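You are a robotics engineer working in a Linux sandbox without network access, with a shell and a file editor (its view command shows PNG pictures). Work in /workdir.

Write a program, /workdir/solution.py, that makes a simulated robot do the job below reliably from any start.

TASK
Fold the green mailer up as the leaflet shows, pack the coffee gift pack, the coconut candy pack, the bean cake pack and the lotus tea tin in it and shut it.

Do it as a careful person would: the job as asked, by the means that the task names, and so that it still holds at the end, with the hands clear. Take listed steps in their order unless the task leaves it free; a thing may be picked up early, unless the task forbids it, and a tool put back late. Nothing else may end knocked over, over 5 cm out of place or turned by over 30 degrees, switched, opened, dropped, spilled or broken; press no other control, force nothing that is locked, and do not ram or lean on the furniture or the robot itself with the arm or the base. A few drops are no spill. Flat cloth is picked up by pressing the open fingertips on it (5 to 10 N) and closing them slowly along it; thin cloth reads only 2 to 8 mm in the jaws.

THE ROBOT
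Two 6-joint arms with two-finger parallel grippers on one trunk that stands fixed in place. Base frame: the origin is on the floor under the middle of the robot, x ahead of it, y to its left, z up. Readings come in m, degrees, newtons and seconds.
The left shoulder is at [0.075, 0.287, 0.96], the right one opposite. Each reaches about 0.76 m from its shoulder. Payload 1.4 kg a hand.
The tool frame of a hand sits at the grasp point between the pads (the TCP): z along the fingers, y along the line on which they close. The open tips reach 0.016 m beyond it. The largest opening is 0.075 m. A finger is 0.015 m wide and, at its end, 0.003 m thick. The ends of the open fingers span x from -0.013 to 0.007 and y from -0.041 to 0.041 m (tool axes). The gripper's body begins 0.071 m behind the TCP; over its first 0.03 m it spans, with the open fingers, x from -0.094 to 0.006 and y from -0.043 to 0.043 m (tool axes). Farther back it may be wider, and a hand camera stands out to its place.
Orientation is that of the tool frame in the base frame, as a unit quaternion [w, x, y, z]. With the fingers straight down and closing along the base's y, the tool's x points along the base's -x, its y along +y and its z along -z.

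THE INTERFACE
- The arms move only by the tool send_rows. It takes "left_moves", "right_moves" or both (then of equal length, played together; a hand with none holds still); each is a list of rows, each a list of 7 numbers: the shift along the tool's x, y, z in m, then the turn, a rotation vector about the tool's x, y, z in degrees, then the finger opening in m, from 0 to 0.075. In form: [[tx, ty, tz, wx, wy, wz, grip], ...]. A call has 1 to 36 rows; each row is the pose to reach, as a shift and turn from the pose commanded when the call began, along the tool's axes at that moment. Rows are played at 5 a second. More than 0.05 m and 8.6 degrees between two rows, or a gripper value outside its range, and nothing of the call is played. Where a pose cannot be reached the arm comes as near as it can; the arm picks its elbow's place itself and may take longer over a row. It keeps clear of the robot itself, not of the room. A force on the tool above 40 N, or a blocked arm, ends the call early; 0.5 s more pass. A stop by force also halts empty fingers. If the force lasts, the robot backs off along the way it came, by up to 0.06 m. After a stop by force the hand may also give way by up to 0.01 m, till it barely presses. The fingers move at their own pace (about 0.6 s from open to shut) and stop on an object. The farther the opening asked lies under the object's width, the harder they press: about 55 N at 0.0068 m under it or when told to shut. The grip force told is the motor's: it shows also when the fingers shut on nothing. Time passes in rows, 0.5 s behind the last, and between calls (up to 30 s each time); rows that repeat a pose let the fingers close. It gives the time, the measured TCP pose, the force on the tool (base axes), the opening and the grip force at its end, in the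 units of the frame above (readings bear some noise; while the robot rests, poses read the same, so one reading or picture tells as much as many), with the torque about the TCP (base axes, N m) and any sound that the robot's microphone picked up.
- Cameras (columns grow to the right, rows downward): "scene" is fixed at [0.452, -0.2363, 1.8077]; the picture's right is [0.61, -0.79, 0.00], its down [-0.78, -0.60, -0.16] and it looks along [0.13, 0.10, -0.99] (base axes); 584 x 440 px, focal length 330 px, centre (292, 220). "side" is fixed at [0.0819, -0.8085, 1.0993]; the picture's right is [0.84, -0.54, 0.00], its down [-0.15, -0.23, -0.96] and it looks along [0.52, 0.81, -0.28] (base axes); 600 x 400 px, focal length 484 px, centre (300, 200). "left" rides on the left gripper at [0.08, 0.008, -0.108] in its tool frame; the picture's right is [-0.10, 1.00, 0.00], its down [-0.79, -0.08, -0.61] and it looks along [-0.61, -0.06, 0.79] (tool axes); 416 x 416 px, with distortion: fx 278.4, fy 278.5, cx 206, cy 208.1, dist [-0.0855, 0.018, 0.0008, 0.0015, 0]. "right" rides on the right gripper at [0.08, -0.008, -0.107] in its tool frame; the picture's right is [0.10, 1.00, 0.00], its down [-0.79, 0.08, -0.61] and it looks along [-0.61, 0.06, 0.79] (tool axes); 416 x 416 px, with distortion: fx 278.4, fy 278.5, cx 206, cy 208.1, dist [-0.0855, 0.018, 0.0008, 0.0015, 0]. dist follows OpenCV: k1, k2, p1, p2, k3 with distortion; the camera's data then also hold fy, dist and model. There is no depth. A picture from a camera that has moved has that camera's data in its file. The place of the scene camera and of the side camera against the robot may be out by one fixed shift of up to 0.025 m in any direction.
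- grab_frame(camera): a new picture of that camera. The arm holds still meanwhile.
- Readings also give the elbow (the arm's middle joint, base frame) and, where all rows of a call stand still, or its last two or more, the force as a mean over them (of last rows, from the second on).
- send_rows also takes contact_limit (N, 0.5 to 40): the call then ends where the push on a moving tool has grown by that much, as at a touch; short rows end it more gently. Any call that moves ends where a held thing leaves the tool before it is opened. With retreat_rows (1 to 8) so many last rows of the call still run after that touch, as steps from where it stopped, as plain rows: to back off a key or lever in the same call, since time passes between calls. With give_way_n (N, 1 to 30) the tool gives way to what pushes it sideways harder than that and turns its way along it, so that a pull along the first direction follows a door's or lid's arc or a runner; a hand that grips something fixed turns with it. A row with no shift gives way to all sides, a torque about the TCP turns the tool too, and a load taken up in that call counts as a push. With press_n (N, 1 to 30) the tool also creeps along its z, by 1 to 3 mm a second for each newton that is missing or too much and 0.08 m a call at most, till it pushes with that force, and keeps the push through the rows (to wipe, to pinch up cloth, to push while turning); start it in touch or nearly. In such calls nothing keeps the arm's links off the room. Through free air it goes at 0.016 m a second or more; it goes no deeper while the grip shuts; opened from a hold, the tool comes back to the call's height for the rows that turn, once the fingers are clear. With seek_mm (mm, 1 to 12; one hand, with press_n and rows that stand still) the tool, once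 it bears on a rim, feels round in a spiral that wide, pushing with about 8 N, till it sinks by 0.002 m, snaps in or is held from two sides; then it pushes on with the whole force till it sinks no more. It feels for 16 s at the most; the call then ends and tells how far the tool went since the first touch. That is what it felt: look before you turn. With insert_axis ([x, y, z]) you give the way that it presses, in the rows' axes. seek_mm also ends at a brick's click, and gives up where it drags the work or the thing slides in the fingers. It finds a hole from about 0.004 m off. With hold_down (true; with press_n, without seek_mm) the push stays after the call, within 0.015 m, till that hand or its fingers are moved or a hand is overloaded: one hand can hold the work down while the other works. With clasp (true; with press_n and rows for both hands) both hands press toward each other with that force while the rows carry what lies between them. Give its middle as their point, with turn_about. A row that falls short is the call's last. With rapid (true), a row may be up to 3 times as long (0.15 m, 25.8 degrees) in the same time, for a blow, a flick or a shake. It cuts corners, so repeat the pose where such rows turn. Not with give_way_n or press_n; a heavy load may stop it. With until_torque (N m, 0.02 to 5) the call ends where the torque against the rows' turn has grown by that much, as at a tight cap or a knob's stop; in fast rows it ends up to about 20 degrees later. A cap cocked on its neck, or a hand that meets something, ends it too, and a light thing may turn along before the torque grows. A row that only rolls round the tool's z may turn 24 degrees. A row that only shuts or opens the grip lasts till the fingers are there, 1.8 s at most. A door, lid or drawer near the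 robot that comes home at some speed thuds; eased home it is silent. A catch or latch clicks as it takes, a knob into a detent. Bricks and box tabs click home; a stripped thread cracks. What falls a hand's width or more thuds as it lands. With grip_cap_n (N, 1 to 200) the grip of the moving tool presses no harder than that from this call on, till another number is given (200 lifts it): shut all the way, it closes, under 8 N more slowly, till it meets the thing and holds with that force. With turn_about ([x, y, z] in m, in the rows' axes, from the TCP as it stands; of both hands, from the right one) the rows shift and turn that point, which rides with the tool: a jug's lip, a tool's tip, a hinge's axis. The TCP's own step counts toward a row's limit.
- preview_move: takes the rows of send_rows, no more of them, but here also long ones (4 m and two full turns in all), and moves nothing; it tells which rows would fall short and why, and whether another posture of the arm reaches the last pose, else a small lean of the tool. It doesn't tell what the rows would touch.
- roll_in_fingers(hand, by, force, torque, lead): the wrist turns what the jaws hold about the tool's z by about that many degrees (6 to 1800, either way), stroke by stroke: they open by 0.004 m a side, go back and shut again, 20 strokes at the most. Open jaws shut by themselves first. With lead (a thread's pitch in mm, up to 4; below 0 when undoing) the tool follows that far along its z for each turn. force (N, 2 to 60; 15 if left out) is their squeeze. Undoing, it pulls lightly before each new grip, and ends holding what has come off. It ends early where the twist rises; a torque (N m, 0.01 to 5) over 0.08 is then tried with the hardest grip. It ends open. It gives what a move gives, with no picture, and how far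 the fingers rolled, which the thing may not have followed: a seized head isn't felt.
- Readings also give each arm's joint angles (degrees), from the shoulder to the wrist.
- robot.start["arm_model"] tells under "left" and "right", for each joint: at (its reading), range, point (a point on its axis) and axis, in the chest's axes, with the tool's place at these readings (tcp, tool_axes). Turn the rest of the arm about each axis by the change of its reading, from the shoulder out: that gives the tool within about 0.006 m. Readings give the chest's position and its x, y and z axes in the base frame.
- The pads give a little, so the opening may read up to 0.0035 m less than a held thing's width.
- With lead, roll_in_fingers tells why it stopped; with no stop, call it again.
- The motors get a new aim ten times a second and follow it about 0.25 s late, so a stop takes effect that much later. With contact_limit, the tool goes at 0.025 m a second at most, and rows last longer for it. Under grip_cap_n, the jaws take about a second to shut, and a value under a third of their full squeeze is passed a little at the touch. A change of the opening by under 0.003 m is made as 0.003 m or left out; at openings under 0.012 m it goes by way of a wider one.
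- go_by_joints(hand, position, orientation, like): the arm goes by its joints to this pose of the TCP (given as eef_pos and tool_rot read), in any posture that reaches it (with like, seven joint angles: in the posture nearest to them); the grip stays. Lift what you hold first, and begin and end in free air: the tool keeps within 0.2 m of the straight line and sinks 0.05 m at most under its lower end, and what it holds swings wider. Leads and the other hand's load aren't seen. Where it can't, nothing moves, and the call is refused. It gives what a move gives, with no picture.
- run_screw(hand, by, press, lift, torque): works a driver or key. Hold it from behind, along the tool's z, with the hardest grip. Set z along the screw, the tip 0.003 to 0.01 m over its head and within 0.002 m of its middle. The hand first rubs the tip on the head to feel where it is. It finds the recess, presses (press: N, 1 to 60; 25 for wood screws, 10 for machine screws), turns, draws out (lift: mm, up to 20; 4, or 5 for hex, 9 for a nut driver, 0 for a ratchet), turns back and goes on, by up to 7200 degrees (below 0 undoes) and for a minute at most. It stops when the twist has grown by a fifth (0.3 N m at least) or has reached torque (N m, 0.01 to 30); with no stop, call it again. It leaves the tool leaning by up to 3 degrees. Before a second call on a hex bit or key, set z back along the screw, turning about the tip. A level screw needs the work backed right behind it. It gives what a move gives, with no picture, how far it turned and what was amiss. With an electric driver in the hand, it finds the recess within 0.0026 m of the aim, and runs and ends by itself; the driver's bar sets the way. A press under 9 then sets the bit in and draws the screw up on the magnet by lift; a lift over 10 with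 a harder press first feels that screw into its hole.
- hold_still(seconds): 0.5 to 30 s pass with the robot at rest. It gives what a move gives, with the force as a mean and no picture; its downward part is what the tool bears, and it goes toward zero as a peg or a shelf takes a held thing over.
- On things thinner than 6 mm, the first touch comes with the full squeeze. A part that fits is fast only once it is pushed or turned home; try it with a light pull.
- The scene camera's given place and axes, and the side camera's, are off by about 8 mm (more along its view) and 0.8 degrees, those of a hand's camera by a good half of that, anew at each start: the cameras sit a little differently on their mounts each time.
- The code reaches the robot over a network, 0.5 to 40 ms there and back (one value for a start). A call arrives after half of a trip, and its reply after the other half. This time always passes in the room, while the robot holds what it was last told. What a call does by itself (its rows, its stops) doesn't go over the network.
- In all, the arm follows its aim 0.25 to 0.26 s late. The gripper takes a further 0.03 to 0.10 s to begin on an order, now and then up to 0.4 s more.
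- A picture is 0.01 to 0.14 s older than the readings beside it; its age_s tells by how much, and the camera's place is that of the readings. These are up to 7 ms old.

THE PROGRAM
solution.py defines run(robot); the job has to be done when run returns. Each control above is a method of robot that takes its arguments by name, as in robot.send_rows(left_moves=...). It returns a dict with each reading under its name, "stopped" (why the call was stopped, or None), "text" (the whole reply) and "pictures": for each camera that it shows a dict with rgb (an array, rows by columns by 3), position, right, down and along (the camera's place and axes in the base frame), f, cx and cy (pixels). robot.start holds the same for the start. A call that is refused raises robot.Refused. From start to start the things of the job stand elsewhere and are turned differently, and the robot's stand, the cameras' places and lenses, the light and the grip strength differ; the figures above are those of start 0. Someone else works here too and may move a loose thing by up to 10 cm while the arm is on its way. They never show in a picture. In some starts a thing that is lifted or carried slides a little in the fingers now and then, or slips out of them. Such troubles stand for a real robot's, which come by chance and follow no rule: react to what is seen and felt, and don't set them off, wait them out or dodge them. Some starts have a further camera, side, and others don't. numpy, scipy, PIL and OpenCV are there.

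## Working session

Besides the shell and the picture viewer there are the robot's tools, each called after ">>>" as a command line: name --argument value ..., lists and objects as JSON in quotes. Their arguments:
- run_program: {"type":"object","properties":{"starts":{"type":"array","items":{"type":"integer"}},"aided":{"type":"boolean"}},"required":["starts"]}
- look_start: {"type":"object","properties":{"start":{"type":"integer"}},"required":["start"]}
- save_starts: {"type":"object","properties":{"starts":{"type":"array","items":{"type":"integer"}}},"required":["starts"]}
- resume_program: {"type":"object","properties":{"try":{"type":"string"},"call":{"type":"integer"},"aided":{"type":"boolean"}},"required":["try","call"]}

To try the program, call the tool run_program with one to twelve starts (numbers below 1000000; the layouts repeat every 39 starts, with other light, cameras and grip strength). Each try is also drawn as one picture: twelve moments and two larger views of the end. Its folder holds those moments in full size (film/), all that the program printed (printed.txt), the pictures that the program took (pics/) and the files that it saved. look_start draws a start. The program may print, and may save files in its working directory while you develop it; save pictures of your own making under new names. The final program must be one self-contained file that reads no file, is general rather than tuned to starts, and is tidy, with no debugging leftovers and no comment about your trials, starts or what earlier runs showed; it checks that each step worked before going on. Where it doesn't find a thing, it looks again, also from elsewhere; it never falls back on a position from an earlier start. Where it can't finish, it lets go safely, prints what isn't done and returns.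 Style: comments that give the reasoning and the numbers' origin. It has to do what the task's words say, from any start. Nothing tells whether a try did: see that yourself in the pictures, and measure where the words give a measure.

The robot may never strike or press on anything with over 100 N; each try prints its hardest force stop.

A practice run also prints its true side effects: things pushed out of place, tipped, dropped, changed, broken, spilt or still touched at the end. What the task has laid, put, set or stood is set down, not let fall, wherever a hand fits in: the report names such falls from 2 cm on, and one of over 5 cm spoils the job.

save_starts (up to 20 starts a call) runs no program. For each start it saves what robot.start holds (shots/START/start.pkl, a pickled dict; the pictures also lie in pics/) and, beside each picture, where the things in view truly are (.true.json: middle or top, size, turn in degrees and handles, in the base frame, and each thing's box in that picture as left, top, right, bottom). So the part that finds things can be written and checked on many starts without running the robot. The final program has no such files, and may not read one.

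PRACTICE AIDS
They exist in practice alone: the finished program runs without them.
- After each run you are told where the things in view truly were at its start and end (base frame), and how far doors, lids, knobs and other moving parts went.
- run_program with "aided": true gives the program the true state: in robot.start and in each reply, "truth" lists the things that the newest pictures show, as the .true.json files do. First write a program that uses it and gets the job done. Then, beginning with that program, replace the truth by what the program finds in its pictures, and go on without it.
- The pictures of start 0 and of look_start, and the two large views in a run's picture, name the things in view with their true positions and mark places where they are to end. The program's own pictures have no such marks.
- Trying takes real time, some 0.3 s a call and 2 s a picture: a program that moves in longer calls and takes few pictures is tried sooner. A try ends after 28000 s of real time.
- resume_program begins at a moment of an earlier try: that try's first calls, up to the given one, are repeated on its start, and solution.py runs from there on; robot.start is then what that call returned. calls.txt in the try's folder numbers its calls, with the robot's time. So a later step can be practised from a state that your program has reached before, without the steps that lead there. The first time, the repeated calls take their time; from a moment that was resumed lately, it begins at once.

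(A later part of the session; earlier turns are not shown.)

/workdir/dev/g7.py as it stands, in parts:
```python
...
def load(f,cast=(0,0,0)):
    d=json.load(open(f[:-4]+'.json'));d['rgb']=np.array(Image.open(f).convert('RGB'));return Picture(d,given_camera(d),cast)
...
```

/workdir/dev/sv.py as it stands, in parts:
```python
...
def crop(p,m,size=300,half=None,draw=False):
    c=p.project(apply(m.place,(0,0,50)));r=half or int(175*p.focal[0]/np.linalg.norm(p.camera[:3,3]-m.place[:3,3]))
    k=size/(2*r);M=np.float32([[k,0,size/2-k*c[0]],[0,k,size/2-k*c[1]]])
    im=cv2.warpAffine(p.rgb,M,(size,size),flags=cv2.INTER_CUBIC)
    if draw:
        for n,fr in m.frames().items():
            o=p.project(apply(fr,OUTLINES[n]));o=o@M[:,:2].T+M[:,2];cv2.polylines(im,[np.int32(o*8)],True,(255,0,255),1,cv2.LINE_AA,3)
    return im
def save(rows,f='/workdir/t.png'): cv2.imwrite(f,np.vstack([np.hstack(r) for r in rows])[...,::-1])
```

>>> run_program --starts '[207,212,218,223,229,236]'

```text
start 207: the program ran to its end; ended at 841 s after 412 calls; force stops 0; side effects: none; picture: runs/103_start207/film.png
truly, at the start (base frame, m): green mailer middle [0.43, 0.1, 0.721], turned -78.0 degrees; coffee gift pack middle [0.446, 0.392, 0.731], turned -90.0 degrees; green mailer inside top [0.433, 0.101, 0.723], turned -78.0 degrees; coconut candy pack middle [0.454, -0.227, 0.729], turned -120.0 degrees; bean cake pack middle [0.555, 0.367, 0.729], turned -82.0 degrees; lotus tea tin middle [0.534, -0.264, 0.73], turned -8.0 degrees; green mailer right front ear middle [0.374, -0.04, 0.721], turned to -0.0 degrees (shut 90.0, open 0.0); green mailer front wall middle [0.346, 0.082, 0.721], turned to 0.0 degrees (shut 90.0, open 0.0); green mailer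 right outer wall middle [0.458, -0.029, 0.721], turned to -0.0 degrees (shut 90.0, open 0.0); green mailer right wall top middle [0.465, -0.061, 0.721], turned to 0.0 degrees (shut 90.0, open 0.0); green mailer right inner wall middle [0.472, -0.092, 0.721], turned to 0.0 degrees (shut 90.0, open 0.0); green mailer left inner wall middle [0.387, 0.292, 0.721], turned to 0.0 degrees (shut 90.0, open 0.0); green mailer left front ear middle [0.321, 0.204, 0.721], turned to -0.0 degrees (shut 90.0, open 0.0); green mailer right back ear middle [0.539, -0.004, 0.721], turned to 0.0 degrees (shut 90.0, open 0.0); green mailer left wall top middle [0.394, 0.261, 0.721], turned to 0.0 degrees (shut 90.0, open 0.0); green mailer back wall middle [0.513, 0.118, 0.721], turned to -0.0 degrees (shut 90.0, open 0.0)
truly, at the end (base frame, m): green mailer middle [0.383, 0.006, 0.721], turned -90.0 degrees; coffee gift pack middle [0.389, 0.065, 0.734], turned 177.0 degrees; green mailer inside top [0.387, 0.006, 0.723], turned -90.0 degrees; coconut candy pack middle [0.392, -0.056, 0.732], turned -175.0 degrees; bean cake pack middle [0.362, 0.006, 0.732], turned -89.0 degrees; lotus tea tin middle [0.407, 0.001, 0.733], turned -9.0 degrees; table chilli sauce bottle flip cap middle [0.37, -0.65, 0.907], turned to -0.0 degrees (shut 0.0, open 150.0); table chilli sauce bottle middle [0.37, -0.65, 0.821], turned -160.0 degrees; longan basket middle [0.11, -0.73, 0.771], turned 0.0 degrees; green mailer left wall top middle [0.383, 0.106, 0.78], turned to 81.0 degrees (shut 90.0, open 0.0); green mailer left front ear middle [0.351, 0.106, 0.75], turned to 89.5 degrees (shut 90.0, open 0.0); green mailer right wall top middle [0.382, -0.094, 0.78], turned to 80.7 degrees (shut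 90.0, open 0.0); green mailer left outer wall middle [0.383, 0.11, 0.751], turned to 89.6 degrees (shut 90.0, open 0.0); green mailer right front ear middle [0.35, -0.094, 0.75], turned to 89.5 degrees (shut 90.0, open 0.0); green mailer left inner wall middle [0.383, 0.103, 0.752], turned to 98.2 degrees (shut 90.0, open 0.0); green mailer left lid wing middle [0.384, 0.098, 0.756], turned to 89.0 degrees (shut 90.0, open 0.0)
truly, parts that move: green mailer right front ear turns from 90 (shut) to 0 (open) degrees: -0 at the start, -11.2 to 167.9 on the way, 89.5 at the end; green mailer front wall turns from 90 (shut) to 0 (open) degrees: 0 at the start, 0 to 149.3 on the way, 89.1 at the end; green mailer right outer wall turns from 90 (shut) to 0 (open) degrees: -0 at the start, -0 to 90.5 on the way, 89.6 at the end; green mailer right wall top turns from 90 (shut) to 0 (open) degrees: 0 at the start, 0 to 98.2 on the way, 80.7 at the end; green mailer right inner wall turns from 90 (shut) to 0 (open) degrees: 0 at the start, 0 to 117.9 on the way, 98.5 at the end; green mailer left inner wall turns from 90 (shut) to 0 (open) degrees: 0 at the start, 0 to 110.6 on the way, 98.2 at the end; green mailer left front ear turns from 90 (shut) to 0 (open) degrees: -0 at the start, -27.7 to 168.5 on the way, 89.5 at the end; green mailer right back ear turns from 90 (shut) to 0 (open) degrees: 0 at the start, -23.9 to 167.3 on the way, 89.5 at the end
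The mailer is folded, packed and shut.

start 212: the program ran to its end; ended at 870 s after 426 calls; force stops 0; side effects: none; picture: runs/103_start212/film.png
truly, at the start (base frame, m): green mailer middle [0.363, -0.196, 0.721], turned -57.0 degrees; coffee gift pack middle [0.345, 0.175, 0.731], turned -81.0 degrees; green mailer inside top [0.366, -0.194, 0.723], turned -57.0 degrees; coconut candy pack middle [0.327, -0.423, 0.729], turned -106.0 degrees; bean cake pack middle [0.475, 0.179, 0.729], turned -120.0 degrees; lotus tea tin middle [0.443, -0.467, 0.73], turned 9.0 degrees; green mailer left inner wall middle [0.255, -0.032, 0.721], turned to 0.0 degrees (shut 90.0, open 0.0); green mailer left wall top middle [0.272, -0.058, 0.721], turned to 0.0 degrees (shut 90.0, open 0.0); green mailer left outer wall middle [0.29, -0.086, 0.721], turned to -0.0 degrees (shut 90.0, open 0.0); green mailer left back ear middle [0.365, -0.046, 0.721], turned to 0.0 degrees (shut 90.0, open 0.0); green mailer left front ear middle [0.224, -0.138, 0.721], turned to -0.0 degrees (shut 90.0, open 0.0); green mailer left lid wing middle [0.443, -0.008, 0.721], turned to 0.0 degrees (shut 90.0, open 0.0); green mailer front wall middle [0.292, -0.243, 0.721], turned to 0.0 degrees (shut 90.0, open 0.0); green mailer right front ear middle [0.361, -0.347, 0.721], turned to -0.0 degrees (shut 90.0, open 0.0); green mailer back wall middle [0.434, -0.149, 0.721], turned to -0.0 degrees (shut 90.0, open 0.0); green mailer right outer wall middle [0.436, -0.307, 0.721], turned to -0.0 degrees (shut 90.0, open 0.0)
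truly, at the end (base frame, m): green mailer middle [0.383, 0.003, 0.721], turned -92.0 degrees; coffee gift pack middle [0.392, 0.064, 0.734], turned -9.0 degrees; green mailer inside top [0.387, 0.003, 0.723], turned -92.0 degrees; coconut candy pack middle [0.386, -0.06, 0.732], turned 1.0 degrees; bean cake pack middle [0.363, 0.004, 0.732], turned -90.0 degrees; lotus tea tin middle [0.412, -0.001, 0.733], turned 9.0 degrees; table chilli sauce bottle flip cap middle [0.27, -0.85, 0.907], turned to -0.0 degrees (shut 0.0, open 150.0); table chilli sauce bottle middle [0.27, -0.85, 0.821], turned -160.0 degrees; green mailer left wall top middle [0.387, 0.103, 0.78], turned to 86.3 degrees (shut 90.0, open 0.0); green mailer left front ear middle [0.355, 0.105, 0.75], turned to 89.5 degrees (shut 90.0, open 0.0); green mailer left outer wall middle [0.387, 0.107, 0.751], turned to 89.5 degrees (shut 90.0, open 0.0); green mailer right wall top middle [0.378, -0.097, 0.78], turned to 82.0 degrees (shut 90.0, open 0.0); green mailer left inner wall middle [0.387, 0.1, 0.751], turned to 93.0 degrees (shut 90.0, open 0.0); green mailer left lid wing middle [0.387, 0.096, 0.756], turned to 89.0 degrees (shut 90.0, open 0.0); green mailer right front ear middle [0.347, -0.095, 0.75], turned to 89.5 degrees (shut 90.0, open 0.0); green mailer right outer wall middle [0.378, -0.1, 0.751], turned to 89.6 degrees (shut 90.0, open 0.0)
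truly, parts that move: green mailer left inner wall turns from 90 (shut) to 0 (open) degrees: 0 at the start, 0 to 111.6 on the way, 93 at the end; green mailer left wall top turns from 90 (shut) to 0 (open) degrees: 0 at the start, 0 to 98.5 on the way, 86.3 at the end; green mailer left outer wall turns from 90 (shut) to 0 (open) degrees: -0 at the start, -0 to 90.5 on the way, 89.5 at the end; green mailer left back ear turns from 90 (shut) to 0 (open) degrees: 0 at the start, -21.3 to 162.8 on the way, 89.5 at the end; green mailer left front ear turns from 90 (shut) to 0 (open) degrees: -0 at the start, -11.2 to 167.8 on the way, 89.5 at the end; green mailer left lid wing turns from 90 (shut) to 0 (open) degrees: 0 at the start, -13.8 to 170.7 on the way, 89 at the end; green mailer front wall turns from 90 (shut) to 0 (open) degrees: 0 at the start, 0 to 149.8 on the way, 89.1 at the end; green mailer right front ear turns from 90 (shut) to 0 (open) degrees: -0 at the start, -28 to 169 on the way, 89.5 at the end
The mailer is folded, packed and shut.

start 218: the program ran to its end; ended at 900 s after 424 calls; force stops 0; side effects: none; picture: runs/103_start218/film.png
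truly, at the start (base frame, m): green mailer middle [0.294, 0.03, 0.721], turned -93.0 degrees; coffee gift pack middle [0.266, 0.356, 0.731], turned -69.0 degrees; green mailer inside top [0.298, 0.03, 0.723], turned -93.0 degrees; coconut candy pack middle [0.271, -0.273, 0.729], turned -91.0 degrees; bean cake pack middle [0.399, 0.312, 0.729], turned -90.0 degrees; lotus tea tin middle [0.406, -0.286, 0.73], turned -14.0 degrees; green mailer right back ear middle [0.371, -0.099, 0.721], turned to 0.0 degrees (shut 90.0, open 0.0); green mailer right wall top middle [0.285, -0.134, 0.721], turned to 0.0 degrees (shut 90.0, open 0.0); green mailer right inner wall middle [0.283, -0.166, 0.721], turned to 0.0 degrees (shut 90.0, open 0.0); green mailer right outer wall middle [0.287, -0.102, 0.721], turned to -0.0 degrees (shut 90.0, open 0.0); green mailer right lid wing middle [0.458, -0.093, 0.721], turned to 0.0 degrees (shut 90.0, open 0.0); green mailer back wall middle [0.38, 0.025, 0.721], turned to -0.0 degrees (shut 90.0, open 0.0); green mailer right front ear middle [0.203, -0.09, 0.721], turned to -0.0 degrees (shut 90.0, open 0.0); green mailer lid middle [0.464, 0.02, 0.721], turned to -0.0 degrees (shut 90.0, open 0.0); green mailer left outer wall middle [0.302, 0.162, 0.721], turned to -0.0 degrees (shut 90.0, open 0.0); green mailer left wall top middle [0.304, 0.195, 0.721], turned to 0.0 degrees (shut 90.0, open 0.0)
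truly, at the end (base frame, m): green mailer middle [0.389, -0.002, 0.721], turned -93.0 degrees; coffee gift pack middle [0.4, 0.058, 0.734], turned -9.0 degrees; green mailer inside top [0.393, -0.002, 0.723], turned -93.0 degrees; coconut candy pack middle [0.392, -0.064, 0.732], turned -176.0 degrees; bean cake pack middle [0.37, -0.002, 0.732], turned -92.0 degrees; lotus tea tin middle [0.414, -0.008, 0.733], turned -3.0 degrees; table chilli sauce bottle flip cap middle [0.22, -0.7, 0.907], turned to -0.0 degrees (shut 0.0, open 150.0); table chilli sauce bottle middle [0.22, -0.7, 0.821], turned -160.0 degrees; green mailer right wall top middle [0.383, -0.102, 0.78], turned to 80.5 degrees (shut 90.0, open 0.0); tea tray middle [0.42, -0.81, 0.752], turned 0.0 degrees; green mailer right front ear middle [0.351, -0.1, 0.75], turned to 89.5 degrees (shut 90.0, open 0.0); green mailer right outer wall middle [0.383, -0.105, 0.751], turned to 89.6 degrees (shut 90.0, open 0.0); green mailer right inner wall middle [0.383, -0.098, 0.752], turned to 98.7 degrees (shut 90.0, open 0.0); green mailer left wall top middle [0.394, 0.098, 0.78], turned to 81.2 degrees (shut 90.0, open 0.0); green mailer right lid wing middle [0.384, -0.094, 0.756], turned to 89.0 degrees (shut 90.0, open 0.0); green mailer left front ear middle [0.362, 0.1, 0.75], turned to 89.5 degrees (shut 90.0, open 0.0)
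truly, parts that move: green mailer right back ear turns from 90 (shut) to 0 (open) degrees: 0 at the start, -21 to 168.8 on the way, 89.5 at the end; green mailer right wall top turns from 90 (shut) to 0 (open) degrees: 0 at the start, 0 to 98.1 on the way, 80.5 at the end; green mailer right inner wall turns from 90 (shut) to 0 (open) degrees: 0 at the start, 0 to 119.1 on the way, 98.7 at the end; green mailer right outer wall turns from 90 (shut) to 0 (open) degrees: -0 at the start, -0 to 90.5 on the way, 89.6 at the end; green mailer right lid wing turns from 90 (shut) to 0 (open) degrees: 0 at the start, -12.4 to 170.3 on the way, 89 at the end; green mailer back wall turns from 90 (shut) to 0 (open) degrees: -0 at the start, -0 to 145.8 on the way, 91.3 at the end; green mailer right front ear turns from 90 (shut) to 0 (open) degrees: -0 at the start, -11.8 to 169.4 on the way, 89.5 at the end; green mailer lid turns from 90 (shut) to 0 (open) degrees: -0 at the start, -11.4 to 91.1 on the way, 91.1 at the end
The mailer is folded, packed and shut.

start 223: the program ran to its end; ended at 902 s after 424 calls; force stops 0; side effects: none; picture: runs/103_start223/film.png
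truly, at the start (base frame, m): green mailer middle [0.46, 0.061, 0.721], turned -95.0 degrees; coffee gift pack middle [0.441, 0.362, 0.731], turned -72.0 degrees; green mailer inside top [0.464, 0.061, 0.723], turned -95.0 degrees; coconut candy pack middle [0.434, -0.319, 0.729], turned -67.0 degrees; bean cake pack middle [0.567, 0.338, 0.729], turned -92.0 degrees; lotus tea tin middle [0.55, -0.32, 0.73], turned 23.0 degrees; green mailer right front ear middle [0.365, -0.055, 0.721], turned to -0.0 degrees (shut 90.0, open 0.0); green mailer right wall top middle [0.445, -0.103, 0.721], turned to 0.0 degrees (shut 90.0, open 0.0); green mailer right inner wall middle [0.442, -0.135, 0.721], turned to 0.0 degrees (shut 90.0, open 0.0); green mailer right outer wall middle [0.448, -0.071, 0.721], turned to -0.0 degrees (shut 90.0, open 0.0); green mailer left front ear middle [0.388, 0.193, 0.721], turned to -0.0 degrees (shut 90.0, open 0.0); green mailer front wall middle [0.375, 0.069, 0.721], turned to 0.0 degrees (shut 90.0, open 0.0); green mailer right back ear middle [0.533, -0.071, 0.721], turned to 0.0 degrees (shut 90.0, open 0.0); green mailer left outer wall middle [0.472, 0.193, 0.721], turned to -0.0 degrees (shut 90.0, open 0.0); green mailer left wall top middle [0.475, 0.225, 0.721], turned to 0.0 degrees (shut 90.0, open 0.0); green mailer left inner wall middle [0.478, 0.257, 0.721], turned to 0.0 degrees (shut 90.0, open 0.0)
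truly, at the end (base frame, m): green mailer middle [0.392, -0.001, 0.721], turned -93.0 degrees; coffee gift pack middle [0.404, 0.058, 0.734], turned -8.0 degrees; green mailer inside top [0.396, -0.002, 0.723], turned -93.0 degrees; coconut candy pack middle [0.399, -0.064, 0.732], turned 5.0 degrees; bean cake pack middle [0.376, -0.001, 0.732], turned -91.0 degrees; lotus tea tin middle [0.423, -0.008, 0.733], turned 25.0 degrees; table chilli sauce bottle flip cap middle [0.37, -0.7, 0.907], turned to -0.0 degrees (shut 0.0, open 150.0); table chilli sauce bottle middle [0.37, -0.7, 0.821], turned -160.0 degrees; longan basket middle [0.11, -0.78, 0.771], turned 0.0 degrees; green mailer left wall top middle [0.397, 0.099, 0.78], turned to 81.9 degrees (shut 90.0, open 0.0); green mailer left front ear middle [0.365, 0.1, 0.75], turned to 89.5 degrees (shut 90.0, open 0.0); green mailer right wall top middle [0.388, -0.101, 0.78], turned to 81.8 degrees (shut 90.0, open 0.0); green mailer left outer wall middle [0.397, 0.102, 0.751], turned to 89.6 degrees (shut 90.0, open 0.0); green mailer right front ear middle [0.356, -0.1, 0.75], turned to 89.5 degrees (shut 90.0, open 0.0); green mailer left inner wall middle [0.397, 0.095, 0.752], turned to 97.3 degrees (shut 90.0, open 0.0); green mailer left lid wing middle [0.397, 0.091, 0.756], turned to 89.0 degrees (shut 90.0, open 0.0)
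truly, parts that move: green mailer right front ear turns from 90 (shut) to 0 (open) degrees: -0 at the start, -9.9 to 169.7 on the way, 89.5 at the end; green mailer right wall top turns from 90 (shut) to 0 (open) degrees: 0 at the start, 0 to 98.2 on the way, 81.8 at the end; green mailer right inner wall turns from 90 (shut) to 0 (open) degrees: 0 at the start, 0 to 110.9 on the way, 97.4 at the end; green mailer right outer wall turns from 90 (shut) to 0 (open) degrees: -0 at the start, -0 to 90.6 on the way, 89.6 at the end; green mailer left front ear turns from 90 (shut) to 0 (open) degrees: -0 at the start, -25.7 to 168.7 on the way, 89.5 at the end; green mailer front wall turns from 90 (shut) to 0 (open) degrees: 0 at the start, 0 to 148.6 on the way, 89.1 at the end; green mailer right back ear turns from 90 (shut) to 0 (open) degrees: 0 at the start, -20 to 166.5 on the way, 89.5 at the end; green mailer left outer wall turns from 90 (shut) to 0 (open) degrees: -0 at the start, -0 to 90.4 on the way, 89.6 at the end
Setback: the coffee gift pack slipped out of the fingers.
The mailer is folded, packed and shut.

start 229: the program ran to its end; ended at 858 s after 414 calls; force stops 0; side effects: none; picture: runs/103_start229/film.png
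truly, at the start (base frame, m): green mailer middle [0.356, 0.096, 0.721], turned -112.0 degrees; coffee gift pack middle [0.33, 0.369, 0.731], turned -81.0 degrees; green mailer inside top [0.36, 0.094, 0.723], turned -112.0 degrees; coconut candy pack middle [0.306, -0.323, 0.729], turned -132.0 degrees; bean cake pack middle [0.456, 0.366, 0.729], turned -100.0 degrees; lotus tea tin middle [0.446, -0.293, 0.73], turned -19.0 degrees; green mailer right wall top middle [0.295, -0.057, 0.721], turned to 0.0 degrees (shut 90.0, open 0.0); green mailer right inner wall middle [0.283, -0.087, 0.721], turned to 0.0 degrees (shut 90.0, open 0.0); green mailer left front ear middle [0.325, 0.243, 0.721], turned to -0.0 degrees (shut 90.0, open 0.0); green mailer right outer wall middle [0.307, -0.027, 0.721], turned to -0.0 degrees (shut 90.0, open 0.0); green mailer right back ear middle [0.388, -0.052, 0.721], turned to 0.0 degrees (shut 90.0, open 0.0); green mailer left outer wall middle [0.406, 0.219, 0.721], turned to -0.0 degrees (shut 90.0, open 0.0); green mailer left wall top middle [0.418, 0.249, 0.721], turned to 0.0 degrees (shut 90.0, open 0.0); green mailer front wall middle [0.277, 0.127, 0.721], turned to 0.0 degrees (shut 90.0, open 0.0); green mailer left inner wall middle [0.43, 0.278, 0.721], turned to 0.0 degrees (shut 90.0, open 0.0); green mailer right front ear middle [0.232, 0.011, 0.721], turned to -0.0 degrees (shut 90.0, open 0.0)
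truly, at the end (base frame, m): green mailer middle [0.388, -0.005, 0.721], turned -92.0 degrees; coffee gift pack middle [0.401, 0.052, 0.734], turned 173.0 degrees; green mailer inside top [0.392, -0.005, 0.723], turned -92.0 degrees; coconut candy pack middle [0.388, -0.071, 0.732], turned 178.0 degrees; bean cake pack middle [0.368, -0.008, 0.732], turned -92.0 degrees; lotus tea tin middle [0.411, -0.013, 0.733], turned -21.0 degrees; table chilli sauce bottle flip cap middle [0.27, -0.7, 0.907], turned to -0.0 degrees (shut 0.0, open 150.0); table chilli sauce bottle middle [0.27, -0.7, 0.821], turned -160.0 degrees; green mailer right wall top middle [0.385, -0.105, 0.78], turned to 80.4 degrees (shut 90.0, open 0.0); green mailer left wall top middle [0.391, 0.096, 0.78], turned to 80.7 degrees (shut 90.0, open 0.0); longan basket middle [0.01, -0.78, 0.771], turned 0.0 degrees; green mailer right front ear middle [0.353, -0.104, 0.75], turned to 89.5 degrees (shut 90.0, open 0.0); green mailer left front ear middle [0.359, 0.097, 0.75], turned to 89.5 degrees (shut 90.0, open 0.0); green mailer right outer wall middle [0.385, -0.108, 0.751], turned to 89.6 degrees (shut 90.0, open 0.0); green mailer left outer wall middle [0.391, 0.099, 0.751], turned to 89.6 degrees (shut 90.0, open 0.0)
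truly, parts that move: green mailer right wall top turns from 90 (shut) to 0 (open) degrees: 0 at the start, 0 to 98.4 on the way, 80.4 at the end; green mailer right inner wall turns from 90 (shut) to 0 (open) degrees: 0 at the start, 0 to 115 on the way, 98.8 at the end; green mailer left front ear turns from 90 (shut) to 0 (open) degrees: -0 at the start, -27.3 to 170 on the way, 89.5 at the end; green mailer right outer wall turns from 90 (shut) to 0 (open) degrees: -0 at the start, -0.7 to 90.4 on the way, 89.6 at the end; green mailer right back ear turns from 90 (shut) to 0 (open) degrees: 0 at the start, -22.6 to 160.4 on the way, 89.5 at the end; green mailer left outer wall turns from 90 (shut) to 0 (open) degrees: -0 at the start, -0 to 90.6 on the way, 89.6 at the end; green mailer left wall top turns from 90 (shut) to 0 (open) degrees: 0 at the start, 0 to 97.6 on the way, 80.7 at the end; green mailer front wall turns from 90 (shut) to 0 (open) degrees: 0 at the start, 0 to 149.2 on the way, 89.1 at the end
The mailer is folded, packed and shut.

start 236: the program ran to its end; ended at 868 s after 420 calls; force stops 0; side effects: none; picture: runs/103_start236/film.png
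truly, at the start (base frame, m): green mailer middle [0.332, 0.023, 0.721], turned -111.0 degrees; coffee gift pack middle [0.334, 0.364, 0.731], turned -62.0 degrees; green mailer inside top [0.336, 0.022, 0.723], turned -111.0 degrees; coconut candy pack middle [0.34, -0.325, 0.729], turned -93.0 degrees; bean cake pack middle [0.458, 0.366, 0.729], turned -106.0 degrees; lotus tea tin middle [0.472, -0.328, 0.73], turned 32.0 degrees; green mailer right outer wall middle [0.285, -0.1, 0.721], turned to -0.0 degrees (shut 90.0, open 0.0); green mailer right wall top middle [0.273, -0.131, 0.721], turned to 0.0 degrees (shut 90.0, open 0.0); green mailer right front ear middle [0.209, -0.063, 0.721], turned to -0.0 degrees (shut 90.0, open 0.0); green mailer right inner wall middle [0.262, -0.16, 0.721], turned to 0.0 degrees (shut 90.0, open 0.0); green mailer left front ear middle [0.298, 0.17, 0.721], turned to -0.0 degrees (shut 90.0, open 0.0); green mailer right back ear middle [0.366, -0.123, 0.721], turned to 0.0 degrees (shut 90.0, open 0.0); green mailer left outer wall middle [0.379, 0.147, 0.721], turned to -0.0 degrees (shut 90.0, open 0.0); green mailer left wall top middle [0.391, 0.177, 0.721], turned to 0.0 degrees (shut 90.0, open 0.0); green mailer front wall middle [0.252, 0.054, 0.721], turned to 0.0 degrees (shut 90.0, open 0.0); green mailer left inner wall middle [0.402, 0.207, 0.721], turned to 0.0 degrees (shut 90.0, open 0.0)
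truly, at the end (base frame, m): green mailer middle [0.391, 0.001, 0.721], turned -91.0 degrees; coffee gift pack middle [0.398, 0.058, 0.734], turned -7.0 degrees; green mailer inside top [0.395, 0.001, 0.723], turned -91.0 degrees; coconut candy pack middle [0.392, -0.064, 0.732], turned -1.0 degrees; bean cake pack middle [0.374, -0.001, 0.732], turned -90.0 degrees; lotus tea tin middle [0.414, -0.005, 0.733], turned 32.0 degrees; table chilli sauce bottle flip cap middle [0.27, -0.7, 0.907], turned to -0.0 degrees (shut 0.0, open 150.0); table chilli sauce bottle middle [0.27, -0.7, 0.821], turned -160.0 degrees; green mailer left wall top middle [0.393, 0.102, 0.78], turned to 80.5 degrees (shut 90.0, open 0.0); green mailer left front ear middle [0.361, 0.102, 0.75], turned to 89.5 degrees (shut 90.0, open 0.0); green mailer right wall top middle [0.388, -0.099, 0.78], turned to 80.5 degrees (shut 90.0, open 0.0); longan basket middle [0.01, -0.78, 0.771], turned 0.0 degrees; green mailer left outer wall middle [0.393, 0.105, 0.751], turned to 89.6 degrees (shut 90.0, open 0.0); green mailer left inner wall middle [0.393, 0.098, 0.752], turned to 98.7 degrees (shut 90.0, open 0.0); green mailer left lid wing middle [0.393, 0.093, 0.756], turned to 90.7 degrees (shut 90.0, open 0.0); green mailer right outer wall middle [0.388, -0.102, 0.751], turned to 89.6 degrees (shut 90.0, open 0.0)
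truly, parts that move: green mailer right outer wall turns from 90 (shut) to 0 (open) degrees: -0 at the start, -0 to 90.5 on the way, 89.6 at the end; green mailer right wall top turns from 90 (shut) to 0 (open) degrees: 0 at the start, 0 to 98.8 on the way, 80.5 at the end; green mailer right front ear turns from 90 (shut) to 0 (open) degrees: -0 at the start, -10.8 to 168.6 on the way, 89.5 at the end; green mailer right inner wall turns from 90 (shut) to 0 (open) degrees: 0 at the start, 0 to 111.1 on the way, 98.7 at the end; green mailer left front ear turns from 90 (shut) to 0 (open) degrees: -0 at the start, -27.2 to 168.1 on the way, 89.5 at the end; green mailer right back ear turns from 90 (shut) to 0 (open) degrees: 0 at the start, -21.3 to 162.7 on the way, 89.5 at the end; green mailer left outer wall turns from 90 (shut) to 0 (open) degrees: -0 at the start, -0 to 90.6 on the way, 89.6 at the end; green mailer left wall top turns from 90 (shut) to 0 (open) degrees: 0 at the start, 0 to 97.9 on the way, 80.5 at the end
The mailer is folded, packed and shut.
```

```bash
cd /workdir && cat > dev/ends.py <<'EOF'
# montage of the last survey (hand cameras) of unaided runs
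import sys,glob,json,numpy as np
from PIL import Image,ImageDraw
runs=[r for g in sys.argv[1:] for r in sorted(glob.glob(f'/workdir/runs/{g}'))]
W=Image.new('RGB',(6*240,((2*len(runs)-1)//6+1)*170))
for i,r in enumerate(runs):
    for j,c in enumerate(('left','right')):
        f=sorted(glob.glob(f'{r}/pics/*_{c}.png'))[-1];d=json.load(open(f[:-4]+'.json'))
        v=np.array([.385,0,.76])-d['position'];z=v@d['along'];x,y=d['cx']+d['f']*(v@d['right'])/z,d['cy']+d['f']*(v@d['down'])/z
        im=Image.open(f).convert('RGB').crop((x-96,y-68,x+96,y+68)).resize((240,170),Image.LANCZOS)
        ImageDraw.Draw(im).text((3,3),r.split('start')[-1],fill='yellow');k=2*i+j;W.paste(im,(k%6*240,k//6*170))
W.save('/tmp/ends.png')
EOF
python3 dev/ends.py '101_*' '103_*'; grep -n "log(" solution.py | cut -c1-110
```

```text
587:        # Measured log(G/R): card 0.41, table -0.22; log(G/B): 0.28 for both; the grey arms have 0.
588:        self.logs = np.log(cv2.GaussianBlur(self.rgb.astype(np.float32), (0, 0), 0.6) + 8) - np.float32(ca
```

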